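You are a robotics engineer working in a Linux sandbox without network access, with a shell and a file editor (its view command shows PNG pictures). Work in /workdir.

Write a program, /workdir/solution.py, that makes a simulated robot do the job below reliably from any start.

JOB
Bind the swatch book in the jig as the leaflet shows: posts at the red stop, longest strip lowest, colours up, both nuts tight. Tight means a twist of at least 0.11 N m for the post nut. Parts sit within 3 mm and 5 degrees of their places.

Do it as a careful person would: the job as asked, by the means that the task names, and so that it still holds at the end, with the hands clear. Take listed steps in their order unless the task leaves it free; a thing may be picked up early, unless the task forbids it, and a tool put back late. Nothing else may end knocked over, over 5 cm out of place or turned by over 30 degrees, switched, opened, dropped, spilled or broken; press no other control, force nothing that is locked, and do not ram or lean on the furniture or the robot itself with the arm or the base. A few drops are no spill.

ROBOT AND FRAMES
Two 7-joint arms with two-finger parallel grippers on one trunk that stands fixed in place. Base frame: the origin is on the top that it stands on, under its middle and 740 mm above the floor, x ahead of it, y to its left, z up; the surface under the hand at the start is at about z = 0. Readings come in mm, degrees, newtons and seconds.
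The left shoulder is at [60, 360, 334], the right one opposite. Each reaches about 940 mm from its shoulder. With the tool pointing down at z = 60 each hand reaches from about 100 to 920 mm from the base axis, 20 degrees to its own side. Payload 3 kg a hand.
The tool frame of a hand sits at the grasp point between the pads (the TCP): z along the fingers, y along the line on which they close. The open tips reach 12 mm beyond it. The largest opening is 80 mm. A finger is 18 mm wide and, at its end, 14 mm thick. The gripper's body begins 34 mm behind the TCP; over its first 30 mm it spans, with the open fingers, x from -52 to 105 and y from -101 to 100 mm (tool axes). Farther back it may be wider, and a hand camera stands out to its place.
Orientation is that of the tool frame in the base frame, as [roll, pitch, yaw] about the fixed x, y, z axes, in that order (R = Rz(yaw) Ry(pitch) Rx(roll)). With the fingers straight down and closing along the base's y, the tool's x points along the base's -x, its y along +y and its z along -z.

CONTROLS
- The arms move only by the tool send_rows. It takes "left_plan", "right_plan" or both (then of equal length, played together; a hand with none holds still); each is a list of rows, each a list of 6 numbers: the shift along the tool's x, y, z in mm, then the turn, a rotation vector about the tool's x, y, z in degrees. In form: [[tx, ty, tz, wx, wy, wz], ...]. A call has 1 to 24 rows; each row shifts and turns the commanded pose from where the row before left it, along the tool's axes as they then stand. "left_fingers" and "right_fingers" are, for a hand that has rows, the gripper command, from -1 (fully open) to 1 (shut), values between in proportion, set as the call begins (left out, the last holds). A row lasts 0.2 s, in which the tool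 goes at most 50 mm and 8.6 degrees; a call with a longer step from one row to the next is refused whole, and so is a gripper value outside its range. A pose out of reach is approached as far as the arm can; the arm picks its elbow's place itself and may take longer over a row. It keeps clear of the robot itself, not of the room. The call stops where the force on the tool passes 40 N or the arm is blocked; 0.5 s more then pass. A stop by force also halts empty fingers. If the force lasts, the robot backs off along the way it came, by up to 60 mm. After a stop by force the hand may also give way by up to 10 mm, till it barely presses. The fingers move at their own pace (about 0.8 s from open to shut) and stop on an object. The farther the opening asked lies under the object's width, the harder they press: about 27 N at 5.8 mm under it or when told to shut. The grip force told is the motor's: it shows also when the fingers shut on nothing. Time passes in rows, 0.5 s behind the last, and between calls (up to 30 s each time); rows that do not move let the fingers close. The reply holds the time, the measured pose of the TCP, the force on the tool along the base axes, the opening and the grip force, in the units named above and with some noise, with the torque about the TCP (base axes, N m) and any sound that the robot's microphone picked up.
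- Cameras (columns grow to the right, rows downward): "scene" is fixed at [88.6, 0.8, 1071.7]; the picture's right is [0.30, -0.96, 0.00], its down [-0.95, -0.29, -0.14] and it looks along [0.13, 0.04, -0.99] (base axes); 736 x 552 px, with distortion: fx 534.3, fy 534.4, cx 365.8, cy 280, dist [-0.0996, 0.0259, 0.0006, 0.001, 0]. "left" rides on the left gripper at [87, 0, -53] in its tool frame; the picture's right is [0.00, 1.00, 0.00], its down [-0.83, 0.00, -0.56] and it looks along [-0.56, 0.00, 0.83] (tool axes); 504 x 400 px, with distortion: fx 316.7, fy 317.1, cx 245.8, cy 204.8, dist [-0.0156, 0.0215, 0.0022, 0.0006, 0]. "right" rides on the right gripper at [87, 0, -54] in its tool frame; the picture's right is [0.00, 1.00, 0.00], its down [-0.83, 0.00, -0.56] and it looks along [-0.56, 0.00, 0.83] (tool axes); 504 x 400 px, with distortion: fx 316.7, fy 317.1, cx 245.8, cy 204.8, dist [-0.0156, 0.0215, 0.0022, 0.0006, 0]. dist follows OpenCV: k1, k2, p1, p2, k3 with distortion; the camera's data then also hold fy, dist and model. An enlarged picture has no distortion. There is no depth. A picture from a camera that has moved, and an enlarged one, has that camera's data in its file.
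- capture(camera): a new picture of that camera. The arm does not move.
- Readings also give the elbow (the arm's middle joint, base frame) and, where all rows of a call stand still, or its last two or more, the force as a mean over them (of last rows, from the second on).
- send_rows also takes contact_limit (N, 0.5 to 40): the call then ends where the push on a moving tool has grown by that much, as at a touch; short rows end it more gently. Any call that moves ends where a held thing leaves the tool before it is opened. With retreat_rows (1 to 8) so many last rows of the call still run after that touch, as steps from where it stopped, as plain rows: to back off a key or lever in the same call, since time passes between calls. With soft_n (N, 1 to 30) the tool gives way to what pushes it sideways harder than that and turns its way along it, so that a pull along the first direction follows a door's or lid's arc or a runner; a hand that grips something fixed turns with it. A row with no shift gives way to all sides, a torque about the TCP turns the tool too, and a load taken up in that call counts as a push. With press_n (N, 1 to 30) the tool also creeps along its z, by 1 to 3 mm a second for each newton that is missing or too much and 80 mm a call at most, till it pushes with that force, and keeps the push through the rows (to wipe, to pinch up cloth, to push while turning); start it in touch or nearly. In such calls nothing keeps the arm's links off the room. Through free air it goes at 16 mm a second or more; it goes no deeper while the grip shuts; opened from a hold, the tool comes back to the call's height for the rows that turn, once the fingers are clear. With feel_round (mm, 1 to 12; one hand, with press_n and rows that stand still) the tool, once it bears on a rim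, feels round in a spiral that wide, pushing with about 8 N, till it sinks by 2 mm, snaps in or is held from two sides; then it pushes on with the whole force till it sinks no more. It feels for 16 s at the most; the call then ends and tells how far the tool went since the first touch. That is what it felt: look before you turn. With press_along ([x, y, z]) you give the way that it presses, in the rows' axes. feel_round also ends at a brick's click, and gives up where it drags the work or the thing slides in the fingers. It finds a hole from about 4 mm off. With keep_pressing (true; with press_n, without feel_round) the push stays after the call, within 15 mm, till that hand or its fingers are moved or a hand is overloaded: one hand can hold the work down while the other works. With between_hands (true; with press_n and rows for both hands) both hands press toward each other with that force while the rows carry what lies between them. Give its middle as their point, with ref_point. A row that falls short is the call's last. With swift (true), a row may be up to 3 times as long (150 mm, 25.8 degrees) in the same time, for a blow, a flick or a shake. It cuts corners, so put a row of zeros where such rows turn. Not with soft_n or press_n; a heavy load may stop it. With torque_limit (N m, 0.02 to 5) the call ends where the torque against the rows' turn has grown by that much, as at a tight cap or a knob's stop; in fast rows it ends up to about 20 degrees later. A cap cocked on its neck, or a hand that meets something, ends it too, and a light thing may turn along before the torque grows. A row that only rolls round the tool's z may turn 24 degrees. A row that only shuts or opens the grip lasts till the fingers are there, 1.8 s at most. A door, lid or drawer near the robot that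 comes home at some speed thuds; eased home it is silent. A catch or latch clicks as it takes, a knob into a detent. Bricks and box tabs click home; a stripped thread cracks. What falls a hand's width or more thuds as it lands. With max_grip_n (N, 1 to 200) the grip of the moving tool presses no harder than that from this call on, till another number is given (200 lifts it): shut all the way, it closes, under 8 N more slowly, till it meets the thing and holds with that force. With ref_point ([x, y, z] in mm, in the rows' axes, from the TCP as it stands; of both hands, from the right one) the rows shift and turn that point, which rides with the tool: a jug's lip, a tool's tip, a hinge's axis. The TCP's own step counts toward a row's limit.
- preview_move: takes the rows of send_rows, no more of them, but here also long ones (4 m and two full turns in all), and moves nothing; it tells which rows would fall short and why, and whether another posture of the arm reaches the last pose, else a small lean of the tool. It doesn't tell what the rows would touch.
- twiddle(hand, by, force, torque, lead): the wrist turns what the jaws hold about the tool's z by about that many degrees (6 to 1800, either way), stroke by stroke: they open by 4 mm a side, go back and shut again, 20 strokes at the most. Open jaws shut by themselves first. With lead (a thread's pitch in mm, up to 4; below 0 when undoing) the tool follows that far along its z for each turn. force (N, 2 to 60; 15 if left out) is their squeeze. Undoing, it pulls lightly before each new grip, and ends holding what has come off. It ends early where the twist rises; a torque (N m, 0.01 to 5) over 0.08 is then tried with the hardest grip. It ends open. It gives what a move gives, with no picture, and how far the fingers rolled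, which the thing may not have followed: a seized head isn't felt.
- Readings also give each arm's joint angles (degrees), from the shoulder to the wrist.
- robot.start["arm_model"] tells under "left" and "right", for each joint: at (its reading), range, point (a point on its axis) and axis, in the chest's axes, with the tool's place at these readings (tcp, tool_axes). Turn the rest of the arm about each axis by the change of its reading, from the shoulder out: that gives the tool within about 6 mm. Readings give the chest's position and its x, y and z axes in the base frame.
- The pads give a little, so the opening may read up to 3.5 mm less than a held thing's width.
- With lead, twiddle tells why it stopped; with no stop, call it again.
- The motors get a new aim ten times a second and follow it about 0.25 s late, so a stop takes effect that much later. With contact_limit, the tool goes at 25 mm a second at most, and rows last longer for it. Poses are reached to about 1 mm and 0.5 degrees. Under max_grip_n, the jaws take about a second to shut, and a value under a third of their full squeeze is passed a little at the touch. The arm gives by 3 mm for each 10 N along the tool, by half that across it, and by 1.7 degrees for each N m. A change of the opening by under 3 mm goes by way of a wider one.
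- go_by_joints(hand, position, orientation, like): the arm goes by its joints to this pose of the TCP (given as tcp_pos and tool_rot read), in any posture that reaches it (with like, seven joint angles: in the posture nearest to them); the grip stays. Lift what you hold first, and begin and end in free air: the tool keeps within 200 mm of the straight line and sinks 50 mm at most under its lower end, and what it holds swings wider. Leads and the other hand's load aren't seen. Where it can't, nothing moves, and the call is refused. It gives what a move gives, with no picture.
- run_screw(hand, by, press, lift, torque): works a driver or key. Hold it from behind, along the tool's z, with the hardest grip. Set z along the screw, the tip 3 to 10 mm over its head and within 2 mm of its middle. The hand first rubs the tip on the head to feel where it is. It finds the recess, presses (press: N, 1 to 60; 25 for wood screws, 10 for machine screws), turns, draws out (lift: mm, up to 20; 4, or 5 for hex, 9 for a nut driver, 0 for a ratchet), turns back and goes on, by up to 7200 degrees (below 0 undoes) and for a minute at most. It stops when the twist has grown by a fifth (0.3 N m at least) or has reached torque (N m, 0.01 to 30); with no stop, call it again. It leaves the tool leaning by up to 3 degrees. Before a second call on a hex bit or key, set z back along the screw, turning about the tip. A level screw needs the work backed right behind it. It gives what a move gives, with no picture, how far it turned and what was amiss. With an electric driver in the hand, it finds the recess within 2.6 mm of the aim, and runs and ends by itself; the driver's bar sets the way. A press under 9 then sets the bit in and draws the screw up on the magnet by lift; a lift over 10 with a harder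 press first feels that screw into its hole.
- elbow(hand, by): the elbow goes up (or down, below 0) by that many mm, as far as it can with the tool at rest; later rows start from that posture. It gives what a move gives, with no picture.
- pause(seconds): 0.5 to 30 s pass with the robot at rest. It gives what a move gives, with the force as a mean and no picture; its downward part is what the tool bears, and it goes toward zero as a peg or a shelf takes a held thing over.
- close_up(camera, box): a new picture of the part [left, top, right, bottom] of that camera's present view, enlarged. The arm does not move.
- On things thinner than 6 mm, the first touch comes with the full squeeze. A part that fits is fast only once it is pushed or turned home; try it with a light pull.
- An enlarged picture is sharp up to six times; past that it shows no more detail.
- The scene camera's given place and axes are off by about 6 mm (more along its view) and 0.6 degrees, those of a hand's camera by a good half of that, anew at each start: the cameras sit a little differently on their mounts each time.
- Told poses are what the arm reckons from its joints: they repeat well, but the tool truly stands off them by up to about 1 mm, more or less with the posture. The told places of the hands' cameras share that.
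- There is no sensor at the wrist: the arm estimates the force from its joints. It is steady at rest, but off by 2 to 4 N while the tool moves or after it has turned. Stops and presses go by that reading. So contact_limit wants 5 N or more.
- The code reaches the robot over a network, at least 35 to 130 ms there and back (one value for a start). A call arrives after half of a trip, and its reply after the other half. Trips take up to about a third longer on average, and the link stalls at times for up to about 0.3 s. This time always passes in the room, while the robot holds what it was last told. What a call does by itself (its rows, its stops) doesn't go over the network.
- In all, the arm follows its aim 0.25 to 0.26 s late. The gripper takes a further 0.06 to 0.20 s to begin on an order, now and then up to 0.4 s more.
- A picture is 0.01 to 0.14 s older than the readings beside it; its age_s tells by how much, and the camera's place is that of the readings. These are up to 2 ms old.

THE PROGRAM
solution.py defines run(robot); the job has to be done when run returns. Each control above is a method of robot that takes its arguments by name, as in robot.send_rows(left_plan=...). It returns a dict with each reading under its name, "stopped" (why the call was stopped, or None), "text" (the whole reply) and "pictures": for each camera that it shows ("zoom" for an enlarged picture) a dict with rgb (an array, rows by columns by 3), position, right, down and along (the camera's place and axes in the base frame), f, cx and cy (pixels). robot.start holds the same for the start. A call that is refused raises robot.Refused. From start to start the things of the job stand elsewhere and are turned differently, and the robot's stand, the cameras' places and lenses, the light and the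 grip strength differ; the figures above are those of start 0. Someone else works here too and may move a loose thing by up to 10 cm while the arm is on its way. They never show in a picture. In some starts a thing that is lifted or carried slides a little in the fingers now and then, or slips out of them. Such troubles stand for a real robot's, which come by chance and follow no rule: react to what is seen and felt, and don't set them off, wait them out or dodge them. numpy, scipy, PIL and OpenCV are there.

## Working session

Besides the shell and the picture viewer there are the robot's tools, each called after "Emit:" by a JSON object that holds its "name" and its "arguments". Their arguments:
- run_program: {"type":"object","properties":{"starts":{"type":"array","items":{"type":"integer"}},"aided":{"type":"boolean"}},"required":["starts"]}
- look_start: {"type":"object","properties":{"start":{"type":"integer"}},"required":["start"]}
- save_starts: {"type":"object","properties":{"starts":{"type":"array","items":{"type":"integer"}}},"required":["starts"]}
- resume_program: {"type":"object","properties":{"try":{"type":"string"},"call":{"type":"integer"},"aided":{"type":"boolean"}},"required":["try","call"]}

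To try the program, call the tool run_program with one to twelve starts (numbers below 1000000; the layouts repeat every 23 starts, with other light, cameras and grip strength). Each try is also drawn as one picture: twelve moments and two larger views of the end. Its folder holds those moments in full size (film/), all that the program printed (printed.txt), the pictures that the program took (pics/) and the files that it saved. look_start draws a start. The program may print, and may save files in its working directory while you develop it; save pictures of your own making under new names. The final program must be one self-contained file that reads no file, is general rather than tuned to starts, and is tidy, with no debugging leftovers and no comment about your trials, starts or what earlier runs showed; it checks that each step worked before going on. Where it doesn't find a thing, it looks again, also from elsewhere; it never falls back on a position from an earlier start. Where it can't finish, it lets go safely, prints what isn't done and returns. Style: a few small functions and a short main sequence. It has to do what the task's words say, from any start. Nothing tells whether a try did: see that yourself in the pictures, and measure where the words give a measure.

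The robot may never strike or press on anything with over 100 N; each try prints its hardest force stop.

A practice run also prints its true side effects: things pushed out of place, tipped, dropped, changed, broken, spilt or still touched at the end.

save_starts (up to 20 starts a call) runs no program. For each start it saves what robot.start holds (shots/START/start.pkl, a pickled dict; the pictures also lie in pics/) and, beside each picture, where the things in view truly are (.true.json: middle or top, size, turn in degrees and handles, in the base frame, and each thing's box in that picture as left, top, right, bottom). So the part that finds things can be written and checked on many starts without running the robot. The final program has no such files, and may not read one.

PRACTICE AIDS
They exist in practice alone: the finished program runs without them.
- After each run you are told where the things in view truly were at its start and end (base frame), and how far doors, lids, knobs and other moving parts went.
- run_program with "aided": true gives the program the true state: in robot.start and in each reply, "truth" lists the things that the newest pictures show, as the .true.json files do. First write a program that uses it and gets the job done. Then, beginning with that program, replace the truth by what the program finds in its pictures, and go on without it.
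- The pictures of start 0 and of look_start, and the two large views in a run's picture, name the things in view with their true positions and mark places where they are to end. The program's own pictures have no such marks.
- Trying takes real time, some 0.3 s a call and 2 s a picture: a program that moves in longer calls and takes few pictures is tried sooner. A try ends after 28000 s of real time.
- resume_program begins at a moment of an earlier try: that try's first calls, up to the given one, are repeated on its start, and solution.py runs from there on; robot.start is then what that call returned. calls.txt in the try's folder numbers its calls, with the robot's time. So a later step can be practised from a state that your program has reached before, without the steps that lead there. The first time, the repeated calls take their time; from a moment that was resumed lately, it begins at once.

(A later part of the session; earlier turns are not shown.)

```bash
cd /workdir; cat src/e_plan.py
```

```text
# ---------------------------------------------------------------- choosing a grip

# place: distance from a plate's end with the holes; yaw, lean: of the tool against the part;
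# depth: how far the finger tips reach below the part's frame; span: what the fingers close on.
Grip = namedtuple("Grip", "place yaw lean depth span cost")


def grips(part, pose):
    if part in NUTS:
        ways = [(180, -20, 0), (180, 0, 12), (0, 0, 35)] if tilt(pose) > 45 else [(yaw, 0, 0) for yaw in range(0, 360, 30)]
        return [Grip(part.length / 2, yaw, lean, -5, part.length, cost) for yaw, lean, cost in ways]
    places = [place for place in part.length / 2 + np.arange(-80, 81, 8) if 20 < place < part.length - 9]
    best = part.length / 3 + 14
    edges = [Grip(place, yaw, lean, depth, WIDTH, abs(place - best) / 10 + abs(lean) / 2 + 4 * (depth < 5) + 15 * (place > 90))
             for place, yaw, lean, depth in product(places, (0, 180), (0, -20, 20), (7, 3))]
    return edges + [Grip(np.mean(HOLES), yaw, 0, -10, 58, -5) for yaw in (90, -90) if part is BACK]


def opening_for(grip):
    return grip.span + (6 if grip.span == WIDTH else 12)


def finger_tips(opening):
    """Points on the end faces of the fingers."""
    return grid((-7, 0, 7), np.outer((-1, 1), opening / 2 + np.array([0, 6, 12])).ravel(), [FINGER_TIP])


def bite(pose, tool):
    """How far the pads reach below the top of a plate, on the worse side."""
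    pads = apply(inverse(upper_face(pose)) @ tool, grid((-7, 7), (-24, 24), [FINGER_TIP]))
    return -pads[:, 2].reshape(2, 2).min(0).max()


def footing(nut):
    """The level frame under the knurl of a nut; if the nut lies on its side, x points to its top."""
    x, y, _ = apply(nut, (0, 0, NUT_KNURL))
    return shift(x, y, apply(nut, (0, 0, NUT_MIDDLE))[2] - NUT_MIDDLE) @ turn(z=heading(nut))


def upright(part, pose):
    return footing(pose) if part in NUTS else upper_face(pose)


def is_skewed(held):
    return abs(held[1, 2]) > 0.1


def grasp(part, pose, grip):
    """The tool pose for a grip, as deep as the table allows.

    Where a plate lies rolled with one edge on the table, the fingers stay nearly upright.
    """
    pose = upright(part, pose)
    roll = np.degrees(np.arcsin(pose[2, 1]))
    for unroll in (0, np.clip(roll, -3, 3) - roll):
        tool = (pose @ shift(part.length / 2 - grip.place) @ turn(x=unroll) @ turn(z=grip.yaw) @ DOWN
                @ turn(y=grip.lean) @ shift(z=grip.depth + 0.45 * abs(unroll) - FINGER_TIP))
        tool = shift(z=max(0.0, -0.7 - apply(tool, finger_tips(opening_for(grip)))[:, 2].min())) @ tool
        if grip.span != WIDTH or bite(pose, tool) > 2.5:
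            break
    return tool


def placings(part, seat, held):
    """The tool poses that put a held part on a seat."""
    return [seat @ turn(z=yaw) @ inverse(held) for yaw in (range(0, 360, 30) if part in NUTS else [0])]


def placing_cost(arm, obstacles, tool, opening, postures):
    """How awkward it is to let go at a tool pose, coming from one of some postures; inf if it cannot be done."""
    able = arm.postures(tool, arm.over(tool))
    space = room(obstacles, shift(z=8) @ tool, opening) if able else 0
    if space < 0.5:
        return np.inf
    return 3 / space + 3 * (0 not in able) + 6 * set(able).isdisjoint(postures)


def binding_cost(bench, arm, part, held, postures, obstacles):
    """The least cost of bringing a held part to its seat, and the tool pose there."""
    if is_skewed(held) or held[2, 2] > -0.7 or (part in PLATES[1:] and part.length / 2 - inverse(held)[0, 3] > 97):
        return np.inf, None
    opening = part.length + 12 if part in NUTS else WIDTH + 8
    return min(((placing_cost(arm, obstacles, tool, opening, postures), tool)
                for tool in placings(part, bench.seat(part), held)), key=lambda option: option[0])


def can_seat(bench, part):
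    """Whether either hand, with any grip, has room to put a part on its seat."""
    seat, obstacles = bench.seat(part), bench.obstacles(part)
    return any(binding_cost(bench, arm, part, inverse(grasp(part, seat, grip)) @ seat, [0], obstacles)[0] < np.inf
               for grip, arm in product(grips(part, seat), bench.arms))


def gripping_cost(obstacles, pose, grip, tool):
    """How risky a grip is; BLOCKED or more if the fingers do not seem to get to it, inf if they surely do not."""
    space = min(room(obstacles, at, opening_for(grip)) for at in (tool, raised(tool)))
    lack = max(0.3 - space, 1.8 - bite(pose, tool) if grip.span == WIDTH else 0, 0)
    return np.inf if lack > 3 else grip.cost + 8 / max(space, 0.3) + BLOCKED * (lack > 0) + 30 * lack


def effort(arm, tool):
    way = between(arm.pose, tool)
    return np.linalg.norm(way[:3]) / 400 + np.linalg.norm(way[3:]) / 120


def is_alike(first, second):
    """Whether two grips put the fingers in much the same place."""
    return abs(first.place - second.place) < 12 and (first.yaw - second.yaw) % 180 == 0


def choose(bench, part, pose, failures):
    """The cheapest cost, arm and grip for a part at a pose. From DETOUR on, the part must be set down between."""
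    obstacles, options = bench.obstacles(part), [(np.inf, None, None)]
    for grip in grips(part, pose):
        tool = grasp(part, pose, grip)
        cost = gripping_cost(obstacles, pose, grip, tool)
        for arm in bench.arms:
            postures = arm.postures(tool, arm.over(tool))
            if postures:
                onward = binding_cost(bench, arm, part, inverse(tool) @ pose, postures, obstacles)[0]
                tried = sum(2.5 * is_alike(old, grip) + ((who, old.yaw) == (arm, grip.yaw)) for who, old in failures)
                awkward = effort(arm, tool) + 3 * (0 not in postures)
                options.append((cost + min(onward, DETOUR) + min(tried, 10) * tried + awkward, arm, grip))
    return min(options, key=lambda option: option[0])


def bare_spots(bench, part, near):
    """The poses in which a part would lie free on the bare table, the nearest first."""
    obstacles, height = bench.obstacles(part), 0 if part in NUTS else THICK
    spots = [shift(x, y, height) @ turn(z=yaw) for x, y, yaw in grid(range(140, 460, 20), range(-460, 760, 20), range(0, 360, 90))]
    area = grid(np.linspace(-1, 1, 15) * (part.length / 2 + 20), np.linspace(-1, 1, 9) * (32 if part in NUTS else 48))
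    for spot in sorted(spots, key=lambda spot: np.linalg.norm(between(spot, near))):
        if (bench.share_of("table", apply(spot, area)) > 0.98
                and gap(apply(inverse(spot), obstacles), area.min(0), area.max(0) + (0, 0, 60)) > 0):
            yield spot


def free_spot(bench, arm, part, held):
    """A place to set a held part down, if possible one from which it can go straight to its seat."""
    obstacles, usable = bench.obstacles(part), []
    for spot in bare_spots(bench, part, arm.pose @ held):
        if placing_cost(arm, obstacles, spot @ inverse(held), WIDTH + 12, [arm.posture]) < np.inf:
            if choose(bench, part, spot, [])[0] < 25:
                return spot
            usable.append(spot)
    return usable[0] if usable else None


def flattening(bench, arm, plate):
    """The least step aside, and lift on the way, that bring a rolled plate to lie flat within the fingers' reach."""
    pose, obstacles = upper_face(bench.loose[plate]), bench.obstacles(plate)
    low, high = np.array([-plate.length / 2, -WIDTH / 2, -THICK]), np.array([plate.length / 2, WIDTH / 2, 60])
    for x, y, lift in sorted(grid(range(-120, 121, 8), range(-120, 121, 8), (5, 20)), key=lambda way: np.linalg.norm(way * (1, 1, 3))):
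        spot = level(shift(x, y) @ pose, THICK)
        ground = apply(spot, surface(plate))
        ground = ground[(abs(apply(inverse(pose), ground)) > high + 8).any(1)]
        if (gap(apply(inverse(spot), obstacles), low, high) > 6 and len(ground) and bench.share_of("table", ground) > 0.9
                and arm.reaches(shift(x, y) @ arm.pose, arm.posture)
                and all(gap(apply(inverse(shift(share * x, share * y, lift) @ pose), obstacles), low, high) > 0
                        and room(obstacles, shift(share * x, share * y, lift * (share < 1)) @ arm.pose, WIDTH + 6) > 0
                        for share in np.linspace(0.2, 1, 5))
                and choose(bench, plate, spot, [])[0] < BLOCKED):
            return shift(x, y), shift(z=lift)
    return None


def tipping(bench, arm, nut):
    """A tipped tool pose low over the bare table, with room for the wrist among the things of the job."""
    obstacles = bench.obstacles(nut)
    for spot, aside in product(bare_spots(bench, nut, level(arm.pose)), (0, -40, 40, -80, 80)):
        down = shift(*spot[:2, 3], 39) @ turn(z=arm.bearing(spot) + aside) @ DOWN
        tool = down @ turn(y=TIPPING)
        along, across, _ = apply(inverse(bench.jig) @ tool, (0, 0, -270))
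        if (abs(along) < 420 and abs(across) < 240 and abs(arm.last_joint(down, 0)) < 130 and 0 in arm.postures(shift(z=70) @ down, tool)
                and min(room(obstacles, shift(z=8) @ tool @ shift(z=-back), WIDTH) for back in (0, 90)) > 0):
            return tool
    return None


def top_of(part, pose):
    return footing(pose) @ shift(z=2 * NUT_MIDDLE) if part in NUTS else level(upper_face(pose))


def pressing(bench, part, step):
    """The cheapest cost, arm and tool pose with which the finger tips press on a part and slide it by a step."""
    obstacles, options = bench.obstacles(None), []
    for arm, yaw in product(bench.arms, range(0, 360, 15)):
        tool = top_of(part, bench.loose[part]) @ turn(z=yaw) @ DOWN @ shift(z=-FINGER_TIP)
        cost = sum(placing_cost(arm, obstacles, at, PRESS_OPENING, [arm.posture]) for at in (tool, step @ tool))
        options.append((cost + effort(arm, tool) if arm.postures(tool, step @ tool) else np.inf, arm, tool))
    return min(options, key=lambda option: option[0])


def slides_freely(bench, part, step):
    """Whether a part meets nothing as it slides by a step, and stays on the rails if it lies on them."""
    pose, points = top_of(part, bench.loose[part]), bench.obstacles(part)
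    if part in PLATES and pose[2, 3] > 8:
        points = points[~np.isin(points[:, 2], (RAIL_HEIGHT, BOARD_HEIGHT))]
        before, after = (abs(between(bench.jig, at)[1]) for at in (pose, step @ pose))
        if after > max(14, before + 2):
            return False
    corner = np.array([part.length / 2, min(part.length, WIDTH) / 2, 50])
    gaps = [gap(apply(inverse(shift(*share * step[:3, 3]) @ pose), points), -corner, corner) for share in np.linspace(0, 1, 6)]
    return min(gaps) >= min(gaps[0] - 0.5, 2)


def clearing(bench, part):
    """What to slide, this part or a neighbour, and a short step that lets the fingers at this part."""
    near = [other for other, pose in bench.loose.items() if close(pose, bench.loose[part], 130, 181)]
    options = [(BLOCKED, None, None)]
    for distance in (10, 20, 40, 80, 120):
        for other, angle in product(near, np.radians(np.arange(0, 360, 45) + heading(bench.jig))):
            before, step = bench.loose[other], shift(distance * np.cos(angle), distance * np.sin(angle))
            cost = pressing(bench, other, step)[0] if slides_freely(bench, other, step) else np.inf
            if cost < np.inf:
                bench.loose[other] = step @ before
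                options.append((cost + distance / 8 + choose(bench, part, bench.loose[part], [])[0], other, step))
                bench.loose[other] = before
        cost, other, step = min(options, key=lambda option: option[0])
        if cost < 40:
            break
    return other, step
```

```bash
cd /workdir; cat src/f_task.py
```

```text
# ---------------------------------------------------------------- handling parts

def in_hand(arm, part, held, view=None):
    """The pose of a held part in the tool frame; None if it is gone or no longer sits much as it did."""
    if not arm.loaded:
        return None
    view = view or arm.look()
    guesses = [arm.pose @ turn(y=lean) @ held for lean in ((0, -8, 8) if part in PLATES else [0])]
    fit = fit_part(view, part, guesses, 4) or fit_part(view, part, guesses, 10) or fit_part(view, part, guesses, 4, 0.47)
    return inverse(arm.pose) @ fit.pose if fit else None


def lay_flat(bench, arm, plate):
    """Moves a plate that is gripped askew just off what it leans on; carried far, it would twist out."""
    way = flattening(bench, arm, plate)
    if way:
        (step, lift), start = way, arm.pose
        arm.move(lift @ start, lift @ step @ start, shift(z=2) @ step @ start, pace=5, contact_limit=15)
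        bench.loose[plate] = shift(*(arm.pose - start)[:2, 3]) @ level(bench.loose[plate], THICK)
        let_go(arm)
    return bool(way)


def pick(bench, arm, part, grip):
    """Grips a part under the hand and lifts it; gives its pose in the tool frame, or None."""
    above = grasp(part, bench.loose[part], grip) @ shift(z=-28)
    if not (arm.move(*arm.ascent(above)[::-1], above, opening=opening_for(grip)) and bench.sight(part, arm.look())):
        return None
    pose = bench.loose[part]
    tool = grasp(part, pose, grip)
    start = tool @ shift(z=-11 if grip.span == WIDTH else -20)
    if not (close(tool @ shift(z=-28), above, 6, 6) and arm.ease(start)):
        return None
    arm.move(tool, pace=2, contact_limit=8)
    if between(arm.pose, tool)[2] < 2.2 or (grip.span == WIDTH and bite(pose, arm.pose) > 1):
        arm.fingers(0)
        if arm.stopped:
            arm.fingers(0)
        if -8 < arm.opening - grip.span < 2:
            held = inverse(arm.pose) @ pose
            if grip.span == WIDTH and is_skewed(held) and lay_flat(bench, arm, part):
                return None
            arm.move(shift(z=30) @ arm.pose, pace=10)
            seen = in_hand(arm, part, held)
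            return held if seen is None and arm.loaded else seen
        arm.fingers(max(opening_for(grip), arm.opening + 6))
    arm.move(above)
    return None


def hover(bench, arm, part, tool):
    """Brings a hand over a tool pose and looks; tells whether the part is there."""
    bench.make_way_for(arm)
    return arm.travel(arm.over(tool), tool, opening=80) and bench.sight(part, arm.look())


def slide(bench, part, step):
    """Presses the finger tips on a part and slides it along; it lags a little behind them."""
    _, arm, tool = pressing(bench, part, step)
    bench.make_way_for(arm)
    if arm.travel(shift(z=10) @ tool, tool, step @ tool, opening=PRESS_OPENING):
        arm.move(shift(z=-5) @ tool, pace=2, contact_limit=6)
        start, lag = arm.pose, 4 * step[:3, 3] / np.linalg.norm(step[:3, 3])
        arm.move(start, start, start, shift(*lag) @ step @ start, pace=3, press_n=7)
        bench.loose[part] = shift(*(arm.pose - start)[:2, 3] - lag[:2]) @ bench.loose[part]
    arm.lift()


def make_room(bench, part):
    """Looks closely at a part that seems hemmed in and, if it is, slides it or a neighbour; False if it cannot."""
    cost, arm, tool = pressing(bench, part, shift())
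    if cost < np.inf and hover(bench, arm, part, tool) and choose(bench, part, bench.loose[part], [])[0] >= BLOCKED:
        other, step = clearing(bench, part)
        if other is None:
            return False
        slide(bench, other, step)
    return cost < np.inf


def fetch(bench, part, failures):
    """One try at picking a part up; gives the arm and the part's pose in its tool frame, which is None if it failed."""
    held, hemmed_in = None, False
    for looks in range(4):
        cost, arm, grip = choose(bench, part, bench.loose[part], failures)
        if cost >= BLOCKED and not hemmed_in:
            hemmed_in = True
            if make_room(bench, part):
                return None, None
        if arm is None:
            del bench.loose[part]
            return None, None
        tool = grasp(part, bench.loose[part], grip)
        if looks and close(arm.pose, arm.over(tool), 40, 35) and arm.reaches(tool, arm.posture):
            held = pick(bench, arm, part, grip)
            break
        if not hover(bench, arm, part, tool):
            break
    if held is None:
        failures.append((arm, grip))
    return arm, held


def resting(part, seat, held):
    """The tool pose that brings a held part as near its seat as the finger tips allow."""
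    tool = seat @ inverse(held)
    tips = apply(inverse(held), grid((-7, 7), (-40, 40), [FINGER_TIP]))[:, 2].min()
    return shift(z=max(0.3, 0.8 - tips - (0 if part in NUTS else THICK))) @ tool


def let_go(arm):
    if arm.loaded:
        arm.fingers(arm.opening + 9)
    arm.lift()


def unload(arm):
    """Lowers whatever the hand still holds till it touches, and lets go of it."""
    if arm.loaded:
        arm.move(shift(z=FINGER_TIP - arm.pose[2, 3]) @ arm.pose, pace=5, contact_limit=8)
        let_go(arm)


def set_down(bench, arm, part, held, origin):
    """Lays a held part on the bare table, or else where it came from."""
    held, origin = inverse(arm.pose) @ upright(part, arm.pose @ held), upright(part, origin)
    for spot in (free_spot(bench, arm, part, held), origin):
        tool = None if spot is None else resting(part, spot, held)
        if tool is not None and arm.loaded and arm.travel(shift(z=8) @ tool, tool):
            arm.move(tool, pace=2, contact_limit=8)
            let_go(arm)
            bench.loose[part] = spot
    unload(arm)


def tip_over(bench, arm, nut):
    """Gives a toppled nut a quarter turn towards its foot and lets it go just above the table."""
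    tool = tipping(bench, arm, nut)
    if tool is None:
        return
    above = shift(z=70) @ tool
    if arm.travel(above @ turn(y=-TIPPING), tool) and arm.move(above, tool, contact_limit=10):
        arm.fingers(WIDTH)
        bench.loose[nut] = level(tool, 0)
    if tilt(arm.pose) > 10:
        arm.move(above, above @ turn(y=-TIPPING))


def hand_over(bench, giver, plate, held):
    """Lets the other hand take an overturned plate from its coloured side; gives the arm that holds it, and how."""
    taker = bench.arms[giver is bench.arms[0]]
    seen = in_hand(giver, plate, held) if giver.travel(giver.ready) and taker.travel(taker.ready) else None
    if seen is not None and giver.hold_out() and taker.hold_out():
        pose, place = giver.pose @ seen, inverse(seen)[0, 3]
        place += 24 if plate.length / 2 - place > 54 else -24
        tool = min((pose @ shift(place, 0, 5) @ turn(z=yaw) @ DOWN for yaw in (0, 180)), key=lambda tool: effort(taker, tool))
        if taker.move(tool @ shift(z=-25), opening=WIDTH + 14) and taker.move(tool, pace=4, contact_limit=10):
            taker.fingers(0)
        if taker.loaded:
            held = inverse(taker.pose) @ giver.pose @ seen
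            giver.fingers(WIDTH + 14)
    for arm in (giver, taker) if taker.loaded else (taker, giver):
        if tilt(arm.pose) > 30:
            arm.move(arm.pose @ shift(z=-60), arm.ready)
    return taker if taker.loaded else giver, held


def look_at_book(bench, arm, part, held, tool):
    """Holds a nut over its post, or a plate beside its seat, and measures it and the book in one picture."""
    middle = apply(inverse(tool) @ bench.book, (np.mean(hole_places(BACK)), 0, 0))
    obstacles = bench.obstacles(part)
    stands = [raised(tool @ shift(middle[0] - ahead, middle[1] + aside), 85)
              for ahead in (35, 10) for aside in (-55, 55) if part in PLATES] + [raised(tool, 85)]
    stand = min(stands, key=lambda stand: (not arm.postures(stand, tool), room(obstacles, stand, WIDTH) < 5))
    if not (arm.travel(stand, tool) or (arm.loaded and arm.travel(arm.over(tool), tool))):
        return None
    view = arm.look()
    held = in_hand(arm, part, held, view)
    if held is not None:
        view.hide(apply(arm.pose @ held, np.r_[surface(part), surface(part) - (0, 0, THICK)]))
        bench.note_book(view)
    return held


def lay_in_jig(bench, arm, part, held):
    """Lowers the back cover and rubs it round under a light push, so that it drops between the stops."""
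    seat = bench.seat(part)
    if not arm.ease(shift(z=5) @ seat @ inverse(held)):
        return False
    arm.move(seat @ inverse(held), pace=2, contact_limit=8)
    arm.move(arm.pose, arm.pose, arm.pose, press_n=6)
    height = arm.pose[2, 3] - (seat @ inverse(held))[2, 3]
    corners = np.array([(-1, -1), (-1, 1), (1, 1), (1, -1), (0, 0)]) * RUB
    arm.move(*[seat @ shift(x, y, height) @ inverse(held) for x, y in corners], pace=0.85, press_n=6)
    return True


def thread(bench, arm, part, held):
    """Lowers a plate over both posts; tells whether they have come through its holes."""
    seat = bench.seat(part)
    tips = POST_HEIGHT - THICK * (PLATES.index(part) - 1)
    for x, y in AIMS:
        tool = seat @ shift(x, y) @ inverse(held)
        if not arm.ease(shift(z=tips + 2) @ tool):
            return False
        arm.move(shift(z=tips - 6) @ tool, pace=1.5, contact_limit=8)
        held = in_hand(arm, part, held)
        if held is None:
            return False
        holes = apply(inverse(seat) @ arm.pose @ held, grid(hole_places(part), [0]))
        if holes[:, 2].max() < tips - 3 and abs(holes[:, 1]).max() < 3:
            end = resting(part, seat @ shift(x / 2, y / 2), held)
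            if not arm.move(end, pace=4, contact_limit=12):
                arm.move(end, pace=4, contact_limit=8)
            return True
        arm.move(shift(z=8) @ arm.pose)
    return False


def turn_tight(bench, arm, nut):
    """Turns the nut between the fingers till the twist stops them; gives how far that was, or None.

    Close to the arm's base the strokes are kept short, since long ones swing the wrist against it.
    """
    rolled, middle = 0, shift(*arm.pose[:2, 3], bench.seat(nut)[2, 3] + NUT_KNURL + 3)
    stroke = 90 * abs(arm.posture)
    for _ in range(40 if stroke else 8):
        reply = arm.read(arm.robot.twiddle(hand=arm.side, by=stroke or 720, force=15, torque=TWIST, lead=PITCH))
        rolled += reply["fingers rolled"]
        if arm.stopped:
            return rolled if "torque asked" in arm.stopped else None
        if not arm.move(middle @ turn(z=heading(arm.pose) + stroke) @ DOWN):
            break
    return None


def screw_on(bench, arm, part, held):
    """Sets a nut on the tip of its post and runs it down; tells whether the tip went in."""
    seat = bench.seat(part)
    tip = POST_HEIGHT - THICK * (len(PLATES) - 1)
    for aside, ahead in AIMS[1:]:
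        tool = min(placings(part, seat, held), key=lambda tool: abs(between(arm.pose, tool)[5])) @ shift(ahead, aside)
        if not arm.ease(shift(z=tip + 2) @ tool):
            return False
        arm.move(shift(z=tip - 5.5) @ tool, pace=0.7, contact_limit=5.5)
        held = in_hand(arm, part, held)
        if held is None:
            return False
        if between(seat, arm.pose @ held)[2] < tip - 2.5:
            turn_tight(bench, arm, part)
            return True
        arm.move(shift(z=8) @ arm.pose)
    return False


def deliver(bench, arm, part, held):
    """Puts a held part in its place or, failing that, on the table, and looks where it has ended up."""
    put = lay_in_jig if part is BACK else screw_on if part in NUTS else thread
    origin = bench.loose.pop(part)
    if part in PLATES and held[2, 2] > 0:
        arm, held = hand_over(bench, arm, part, held)
        bench.make_way_for(arm)
    cost, tool = binding_cost(bench, arm, part, held, [arm.posture], bench.obstacles(part))
    if cost < np.inf:
        seen = look_at_book(bench, arm, part, held, tool)
        if seen is not None and put(bench, arm, part, seen):
            let_go(arm)
    elif part in NUTS and held[2, 2] > -0.7:
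        tip_over(bench, arm, part)
    if arm.loaded:
        set_down(bench, arm, part, held, origin)
    arm.lift(opening=80)
    bench.loose.setdefault(part, bench.seat(part))
    bench.sight(part, arm.look())


def bind(bench, part):
    """Brings one part to its place in the book, trying again till it is seen there."""
    failures = []
    for _ in range(16):
        if part not in bench.loose:
            bench.search(part)
        if not can_seat(bench, part):
            raise Unfinished("no hand has room over its place")
        arm, held = fetch(bench, part, failures)
        if held is not None:
            deliver(bench, arm, part, held)
        if part in bench.bound:
            return
    raise Unfinished("I could not bring it to its place")


def try_nut(bench, nut):
    """Takes hold of a nut on its post and tightens it; tells whether it was tight already."""
    obstacles = bench.obstacles(nut)
    options = [(arm, grasp(nut, bench.seat(nut), grip)) for arm in bench.arms for grip in grips(nut, bench.seat(nut))]
    arm, tool = min(options, key=lambda option: effort(*option) + placing_cost(
        option[0], obstacles, option[1], nut.length + 14, [option[0].posture]))
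    bench.make_way_for(arm)
    if not (arm.travel(shift(z=30) @ tool, tool, opening=nut.length + 14) and arm.move(tool, pace=4, contact_limit=10)):
        raise Unfinished("I cannot get at the " + nut.name)
    rolled = turn_tight(bench, arm, nut)
    let_go(arm)
    return rolled is not None and rolled < 45


def tighten(bench):
    """Tries both nuts in turn till neither gives any more."""
    if not any(all([try_nut(bench, nut) for nut in NUTS]) for _ in range(4)):
        raise Unfinished("the nuts do not get tight")


def run(robot):
    bench = Bench(robot)
    try:
        for part in PLATES + NUTS:
            bind(bench, part)
        tighten(bench)
        print("The swatch book is bound.")
    except (Unfinished, robot.Refused) as reason:
        left = [part.name for part in PLATES + NUTS if part not in bench.bound] + ["tightening the nuts"]
        print(f"Stopped at: {left[0]} ({reason}). Not done: {', '.join(left)}.")
    for arm in bench.arms:
        unload(arm)
        arm.park()
```

```bash
cd /workdir; cat dev/ov.py; cat dev/lib.py; cat dev/t5.py; cat dev/hooks.py; cat dev/xr.sh; cat dev/stop1.py; python dev/ov.py runs/035_start21 2 1 324 326 347 355
```

```text
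# usage: ov.py rundir cols scale view...
import sys,pickle,cv2,numpy as np
sys.path.insert(0,'/workdir');from mont import mont
d=sys.argv[1];F=[]
with open(d+'/fits.pkl','rb') as f:
    while True:
        try:F.append(pickle.load(f))
        except EOFError:break
s=float(sys.argv[3]);ims=[]
import glob
V=[int(f[-7:-4]) for f in glob.glob(d+'/v*.pkl')]
for n in map(int,sys.argv[4:]):
    n=min(V,key=lambda v:abs(v-n))
    p=pickle.load(open(f'{d}/v{n:03d}.pkl','rb'))[0]
    im=cv2.resize(p['rgb'],None,fx=s,fy=s,interpolation=cv2.INTER_CUBIC if s>1 else cv2.INTER_AREA)
    for k,who,q,_,_,uv in F:
        if k==n:
            for u in np.clip(uv,-2000,2000):cv2.circle(im,tuple(np.round(((u+.5)*s-.5)*16).astype(int).tolist()),8,(0,255,255) if q>.58 else (255,0,255),-1,cv2.LINE_AA,4)
    cv2.putText(im,str(n),(5,18),0,.6,(255,255,0),2);ims.append(im)
mont(ims,'/tmp/a.png',int(sys.argv[2]))
# re-run recorded close-range plate fits with the present vision code
import pickle,sys,glob,numpy as np
for f in sorted(glob.glob('/workdir/src/[a-f]_*.py')): exec(compile(open(f).read(),f,'exec'))
np.set_printoptions(precision=1,suppress=True,linewidth=200)
def PV(T): return None if T is None else np.r_[T[:3, 3], heading(T), tilt(T)]
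def fits(d):
    with open(d+'/fits.pkl','rb') as f:
        while True:
            try:yield pickle.load(f)
            except EOFError:return
def view(d,n): return View(*pickle.load(open(f'{d}/v{n:03d}.pkl','rb')))
sys.path.insert(0,'/workdir');from mont import mont
def crop(v,c,pose,R=26):
    u=v.project(c);s=v.focal/np.linalg.norm(c-v.camera[:3,3]);k=200/(2*R*s)
    M=np.array([[k,0,100-k*u[0]],[0,k,100-k*u[1]]]);im=np.uint8(np.clip(cv2.warpAffine(v.rgb,M,(200,200),flags=cv2.INTER_CUBIC)*1.3,0,255))
    if pose is not None:
        for p in v.project(apply(pose,nut_outline(apply(inverse(pose),v.camera[:3,3]))[0][0][:,:3]))[::2]:
            cv2.circle(im,tuple(np.round((M@[*p,1])*16).astype(int).tolist()),8,(0,255,255),-1,cv2.LINE_AA,4)
    return im

def tool_of(d,n):
    tips=pickle.load(open(f'{d}/v{n:03d}.pkl','rb'))[3];mid=(tips[0].mean(0)+tips[1].mean(0))/2
    ey=tips[0].mean(0)-tips[1].mean(0);ey/=np.linalg.norm(ey);ez=tips[0][1]-tips[0][0];ez/=np.linalg.norm(ez)
    tool=np.eye(4);tool[:3,:3]=np.c_[np.cross(ey,ez),ey,ez];tool[:3,3]=mid-3*ez
    return tool
# offline survey from a run's recorded views
import sys;sys.path.insert(0,'/workdir/dev')
exec(open('/workdir/dev/t4.py').read().split("if __name__")[0])
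import re,os,time
class Rb: pass
def load(d,nv=4):
    d='/workdir/runs/'+d;r=Rb();r.start=pickle.load(open('/workdir/shots/0/start.pkl','rb'))
    b=Bench(r);views=[view(d,int(f[-7:-4])) for f in sorted(glob.glob(d+'/v*.pkl'))[:nv]]
    for v in views:b.chart(v)
    b.note_jig(views)
    for p in PLATES+NUTS:b.find(p,views[:4])
    b.note_fixed()
    return b,views
if __name__=='__main__':
  for d in sys.argv[1:]:
    b,views=load(d);lf=b.leaflets();lf=lf[lf[:,2]==0]
    print('==',d,PV(b.jig),'leaf',lf[::8,:2].astype(int).tolist())
    for p in PLATES+NUTS:
        if p not in b.loose:print('  missing',p.name);continue
        t=time.time();c,a,g=choose(b,p,b.loose[p],[])
        tool=grasp(p,b.loose[p],g) if a else None
        print('  ',p.name[:6],PV(b.loose[p]).round().astype(int),round(c,1),a and a.side[0],g and tuple(g[:4]),a and set(a.postures(tool,raised(tool))),a and 'tilt %.0f'%tilt(tool))
        del b.loose[p];b.bound.append(p)

# ---- practice-only logging
import pickle as _pk, sys as _sys, time as _time
np.set_printoptions(precision=2, suppress=True, linewidth=220)
_LOG = open('log.txt', 'w'); _N = [0]; _T = [0]
def dbg(*a):
    print(f'[{_N[0]} {_T[0]:.0f}s]', *a, file=_LOG, flush=True)
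def PV(T): return None if T is None else np.r_[T[:3, 3], heading(T), np.degrees(np.arccos(np.clip(T[2, 2], -1, 1)))]
class _Spy:
    def __init__(s, r): s._r = r; s.start = r.start; s.Refused = r.Refused
    def __getattr__(s, n):
        def f(**k):
            _N[0] += 1
            fr = _sys._getframe(1); who = []
            while fr and len(who) < 4: who.append(fr.f_code.co_name); fr = fr.f_back
            try: r = getattr(s._r, n)(**k)
            except s._r.Refused as e:
                dbg('  REFUSED', n, e); raise
            _T[0] = r.get('t', _T[0])
            h = k.get('hand') or ('left' if 'left_plan' in k else 'right')
            if n == 'preview_move': dbg('  preview', h, r['text'][:230])
            elif n in ('close_up', 'capture'):
                s.truth = r.get('truth')
                if s.truth: print(_N[0], [(t['name'][:4] + str(max(t['size'])), t.get('centre'), t.get('yaw'), t.get('tilt')) for t in s.truth if t['name'] in ('back cover', 'front cover', 'colour strip', 'post nut')], file=open('truth.txt', 'a'))
            else:
                extra = [l for l in r['text'].split('\n') if not l.startswith(('t:', 'left_', 'right_', 'chest', 'left joints', 'right joints'))]
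                dbg('  ', '<'.join(w for w in who if w not in ('move', '_run', 'run', 'g', '<genexpr>', '<module>')), h[0], r[h + '_tcp_pos'], r[h + '_tool_rot'], 'F', r[h + '_ft_force'], 'w', r[h + '_gripper_width'], 'q', [round(q) for q in r[h + '_joint angles']], {a: b for a, b in k.items() if not a.endswith(('plan', 'fingers')) and a not in ('hand', 'position', 'orientation', 'like')} or '', extra or '', 'STOP' if r.get('stopped') else '')
            return r
        return f
_vi = View.__init__
def _vinit(self, picture, camera, balance, fingers=()):
    _vi(self, picture, camera, balance, fingers); self.n = _N[0]
    _pk.dump((picture, camera, balance, fingers), open(f'v{_N[0]:03d}.pkl', 'wb'))
View.__init__ = _vinit
_fo = fit_outline; _bf = best_fit; _deep = [0]; _FITS = open('fits.pkl', 'wb')
def _note(view, outline, fit, guess):
    if fit.pose is None: return
    fr = _sys._getframe(2); who = fr.f_code.co_name
    if who == 'fit_nut': return
    if who == '<genexpr>' and fr.f_back.f_code.co_name == 'fit_part':
        who = _CALLER.f_code.co_name + ' ' + fr.f_locals['part'].name + ' UNDER' * (fr.f_locals['part'].paint == 'underside')
        if who.startswith('find_part') and fit.quality < .55: return
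        if who.startswith('sight') and _CALLER.f_locals['part'].name != fr.f_locals['part'].name: return
    dbg('  FIT', who, 'view', view.n, PV(fit.pose), 'q %.2f' % fit.quality, 'moved', between(guess, fit.pose) if guess is not None else '')
    _pk.dump((view.n, who, fit.quality, fit.pose, guess, np.vstack([view.project(apply(fit.pose, e[:, :3])) for e, _ in outline(apply(inverse(fit.pose), view.camera[:3, 3]))])), _FITS); _FITS.flush()
def fit_outline(view, outline, guess, *a):
    fit = _fo(view, outline, guess, *a)
    if not _deep[0]: _note(view, outline, fit, guess)
    return fit
def best_fit(view, outline, guesses, *a):
    guesses = list(guesses)
    _deep[0] += 1; fit = _bf(view, outline, guesses, *a); _deep[0] -= 1
    _note(view, outline, fit, guesses[0] if guesses else None); return fit
_fp = fit_part
def fit_part(view, part, guesses, *a):
    if _sys._getframe(1).f_code.co_name != 'fit_part': _fp.__globals__['_CALLER'] = _sys._getframe(1)
    fit = _fp(view, part, guesses, *a)
    if part in NUTS and fit: (lambda: _note(view, nut_outline, fit, guesses[0]))()
    return fit
def _show(x):
    if isinstance(x, np.ndarray): return str(PV(x)) if x.shape == (4, 4) else str(x)
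    if isinstance(x, Arm): return x.side + str(x.posture)
    if isinstance(x, Part): return x.name
    if isinstance(x, (float, np.floating)): return '%.1f' % x
    if isinstance(x, tuple): return '(' + ' '.join(map(_show, x)) + ')'
    return '' if isinstance(x, (Bench, View, list)) else str(x)
def _trace(name):
    f = globals()[name]
    def g(*a, **k):
        if _sys._getframe(1).f_code.co_name in ('free_spot', 'clearing'): return f(*a, **k)
        if name == 'bind': dbg('=====', a[1].name)
        r = f(*a, **k); dbg('>>', name, *[_show(x) for x in a if isinstance(x, (Arm, Part))], '->', _show(r)); return r
    globals()[name] = g
for _n in 'bind choose pick free_spot set_down look_at_book lay_in_jig thread screw_on try_nut turn_tight slide clearing tipping tip_over make_room lay_flat flattening hand_over'.split():
    if _n in globals(): _trace(_n)
_run = run
def run(robot):
    t = _time.process_time()
    try: _run(_Spy(robot))
    finally: dbg('cpu', _time.process_time() - t)
#!/bin/sh
# xr.sh N [extra]: builds a solution that resumes with N parts already bound
cd /workdir; N=$1; shift; cat > /tmp/xr.py <<F


_bi = Bench.__init__
def _binit(self, robot):
    _bi(self, robot); self.bound = (PLATES + NUTS)[:$N]
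Bench.__init__ = _binit
def run(robot):
    _run(resumed(robot))
F
dev/mkd.sh dev/rs.py /tmp/xr.py "$@"


_bind1 = bind; _count = [0]
def bind(bench, part):
    if part in bench.bound: return
    if _count[0] >= 1: raise Unfinished("enough")
    _count[0] += 1; _bind1(bench, part)
_fetch1 = fetch; _fc = [0]
def fetch(*a):
    _fc[0] += 1
    if _fc[0] > 4: raise Unfinished("enough fetching")
    return _fetch1(*a)
```

View /tmp/a.png

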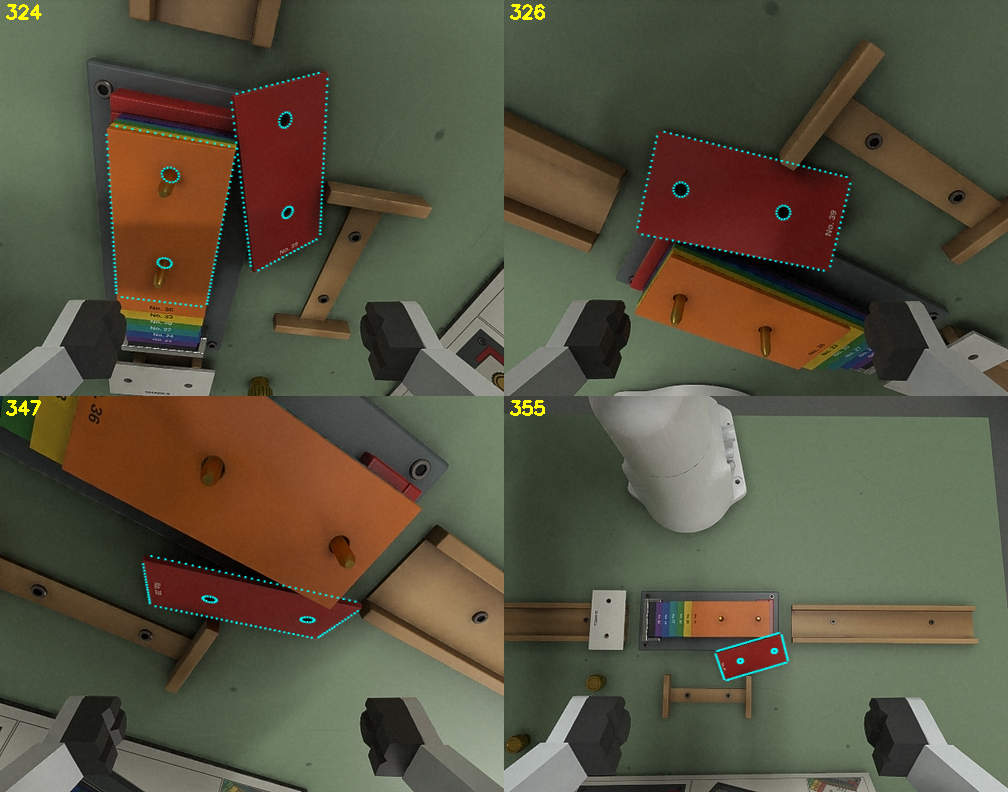

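```bash
cd /workdir; ls dev; ls runs | grep -E "start(9|32|55)$"; grep -l preview dev/*.py; cat dev/t4.py | head -30; cat dev/rs.py; cat dev/ed.py
```

```text
am.py
base0.py
cal.py
col.py
ed.py
fin.py
geo.py
hooks.py
jig.py
kin.py
lay.py
lg.sh
lib.py
mk.sh
mkd.sh
mount0.npy
mount1.npy
ov.py
res.py
rs.py
show.py
sm.py
src_015b
src_018
src_021
src_022
src_033
src_035
src_old
stop1.py
t1.py
t10.py
t11.py
t12.py
t13.py
t14.py
t15.py
t16.py
t17.py
t18.py
t19.py
t2.py
t20.py
t21.py
t3.py
t4.py
t5.py
t6.py
t7.py
t8.py
t9.py
tr.sh
tri.py
x1.py
x2.py
x3.py
x4.py
x5.py
x6.py
xr.sh
006_start9
035_start32
dev/hooks.py
dev/x6.py
# re-run recorded close-range plate fits with the present vision code
import pickle,sys,glob,numpy as np
for f in sorted(glob.glob('/workdir/src/[a-f]_*.py')): exec(compile(open(f).read(),f,'exec'))
np.set_printoptions(precision=1,suppress=True,linewidth=200)
def PV(T): return None if T is None else np.r_[T[:3, 3], heading(T), tilt(T)]
def fits(d):
    with open(d+'/fits.pkl','rb') as f:
        while True:
            try:yield pickle.load(f)
            except EOFError:return
def view(d,n): return View(*pickle.load(open(f'{d}/v{n:03d}.pkl','rb')))
if __name__=='__main__':
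  d=sys.argv[1]
  for n,who,q,pose,guess,uv in fits(d):
    if who.startswith(tuple(sys.argv[2].split(','))):
        part=[p for p in PLATES+NUTS if who.endswith(p.name)][0];v=view(d,n)
        f=fit_part(v,part,[guess],4 if 'hand' in who else 8)
        print(n,who[:14],'%.2f'%q,between(guess,pose),'->',f and '%.2f'%f.quality,f and between(guess,f.pose))


def resumed(robot):
    """A spy whose start holds both hands' pictures."""
    pics = {side: robot.capture(camera=side)["pictures"][side] for side in ("left", "right")}
    spy = _Spy(robot); spy.start = dict(robot.start, pictures=pics)
    return spy
def edit(p,*pairs):
    p='/workdir/'+p;s=open(p).read()
    for a,b in zip(pairs[::2],pairs[1::2]):
        assert s.count(a)==1,(p,s.count(a),a)
        s=s.replace(a,b)
    open(p,'w').write(s)
def swap(p,name,text,indent=''):
    """replace the def called name by text"""
    import re
    p='/workdir/'+p;s=open(p).read()
    m=re.search(rf'^{indent}def {name}\(.*?(?=\n\n+{indent}\S|\n\n+\S|\n*\Z)',s,re.S|re.M);assert m,name
    open(p,'w').write(s[:m.start()]+text.strip('\n')+s[m.end():])
```

```bash
cd /workdir; for d in $(ls runs | grep -E "start(9|32|55)$"); do echo == $d; ls runs/$d | head -8 | tr '\n' ' '; echo; head -c 1200 runs/$d/printed.txt; done
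```

```text
== 006_start9
calls.txt film film.png log.pkl o.txt pics printed.txt solution.py 
== 035_start32
calls.txt film film.png fits.pkl log.txt pics printed.txt solution.py 
Stopped at: purple strip (no hand has room over its place). Not done: purple strip, blue strip, teal strip, green strip, yellow strip, orange strip, red strip, front cover, first nut, second nut, tightening the nuts.
```

```bash
cd /workdir; cat dev/x6.py; echo ------; tail -40 runs/006_start9/solution.py; echo -----; head -c 7000 runs/006_start9/o.txt
```

```text
import re
def run(robot):
    robot=_Spy(robot)
    L,R=mkarms(robot);L.posture=-1;p=L.pose
    L.read(robot.elbow(hand='left',by=30))
    L.move(shift(z=-3)@p)
    gj(L,p,[5,12,-30,158,-150,-15,L.joints[6]+25])
    L.move(shift(z=-3)@p);L.move(raised(p))
    for b in (20,55,85):
      for rel in (0,45,90,-45):
        t=lambda r,z:L.base@turn(z=b)@shift(r,0,z)@turn(z=180+rel)@DOWN
        if not L.move(t(240,90)):continue
        gj(L,L.pose,[-b+30,12,-35,158,-150,-15,L.joints[6]])
        for z in (90,50,14):
            a=between(L.pose,t(240,z));c=between(t(240,z),t(120,z))
            tx=robot._r.preview_move(left_plan=[a.tolist()]+[(c/12).tolist()]*12)['text']
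            dbg('PV',b,rel,z,tx[:260])
------
def down(x,y,z,yaw=0,tilt=0):return T_(rz(yaw)@DOWN@ry(tilt),[x,y,z])
class B:
    def __init__(s,robot):s.r=robot;s.last=robot.start;s.log=[];s.verbose=False
    def pose(s,h):return T_(Ro.from_euler('xyz',s.last[h+'_tool_rot'],degrees=True).as_matrix(),s.last[h+'_tcp_pos'])
    def rows(s,A,Bp,mm=45,deg=8):
        rv=Ro.from_matrix(A[:3,:3].T@Bp[:3,:3]).as_rotvec(degrees=True);d=Bp[:3,3]-A[:3,3]
        n=max(1,int(np.ceil(max(np.linalg.norm(d)/mm,np.linalg.norm(rv)/deg))))
        return [[*((A[:3,:3]@Ro.from_rotvec(rv*i/n,degrees=True).as_matrix()).T@d/n),*(rv/n)] for i in range(n)]
    def call(s,name,**k):
        t=time.time();r=getattr(s.r,name)(**k)
        if 'left_tcp_pos' in r:s.last=r
        return r
    def move(s,h,T,mm=45,deg=8,fingers=None,**k):
        rows=s.rows(s.pose(h),T,mm,deg)
        if fingers is not None:k[h+'_fingers']=fingers
        for i in range(0,len(rows),24):
            r=s.call('send_rows',**{h+'_plan':[[float(v) for v in x] for x in rows[i:i+24]]},**k)
            if r['stopped']:break
        P=s.pose(h)
        if s.verbose:print('move',h,T[:3,3],'err',P[:3,3]-T[:3,3],r['stopped'],r[h+'_joint angles'])
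        return r
    def shot(s,h,tag,box=None):
        r=s.call('capture',camera=h) if box is None else s.call('close_up',camera=h,box=box)
        p=r['pictures'][h if box is None else 'zoom']
        s.log.append(dict(tag=tag,hand=h,pic=p,pose=s.pose(h) if h!='scene' else None,width=s.last.get(h+'_gripper_width')))
        return r
    def save(s):pickle.dump(s.log,open('log.pkl','wb'))
def run(robot):
    b=B(robot);out=[]
    for h in('left','right'):
        T=b.pose(h);T[2,3]=400;b.move(h,T)
    def go(h,x,y):
        T=down(x,y,400,0,27);sg=1 if h=='right' else -1
        az=np.degrees(np.arctan2(y+sg*360,x-60))
        r=b.call('go_by_joints',hand=h,position=T[:3,3].tolist(),orientation=Ro.from_matrix(T[:3,:3]).as_euler('xyz',degrees=True).tolist(),like=[sg*az,-20,0,130,0,80,sg*az])
        out.append((h,r[h+'_tcp_pos'],r[h+'_joint angles'],r['stopped'],r['t']))
        b.shot(h,'s',[0,0,504,400])
    go('left',340,640);go('right',340,20);go('right',340,-290);go('left',340,330)
    for h in('left','right'):b.shot(h,'f',[0,270,160,400]);b.shot(h,'f',[344,270,504,400])
    b.save();open('o.txt','w').write('\n'.join(map(str,out)))
-----
('left', [340.0, 639.9, 399.8], [-51.4, -16.0, 13.2, 124.1, -13.0, 92.8, -37.6], None, 5.2)
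('right', [339.9, 20.4, 400.0], [52.7, -4.1, -7.0, 112.2, 18.4, 91.3, 42.9], None, 7.0)
('right', [340.2, -290.1, 400.2], [23.3, -31.3, -10.7, 136.4, 1.5, 100.5, 15.2], None, 8.9)
('left', [339.4, 330.3, 400.3], [5.4, -31.7, -0.8, 137.0, 1.9, 101.6, 4.6], None, 12.2)
```

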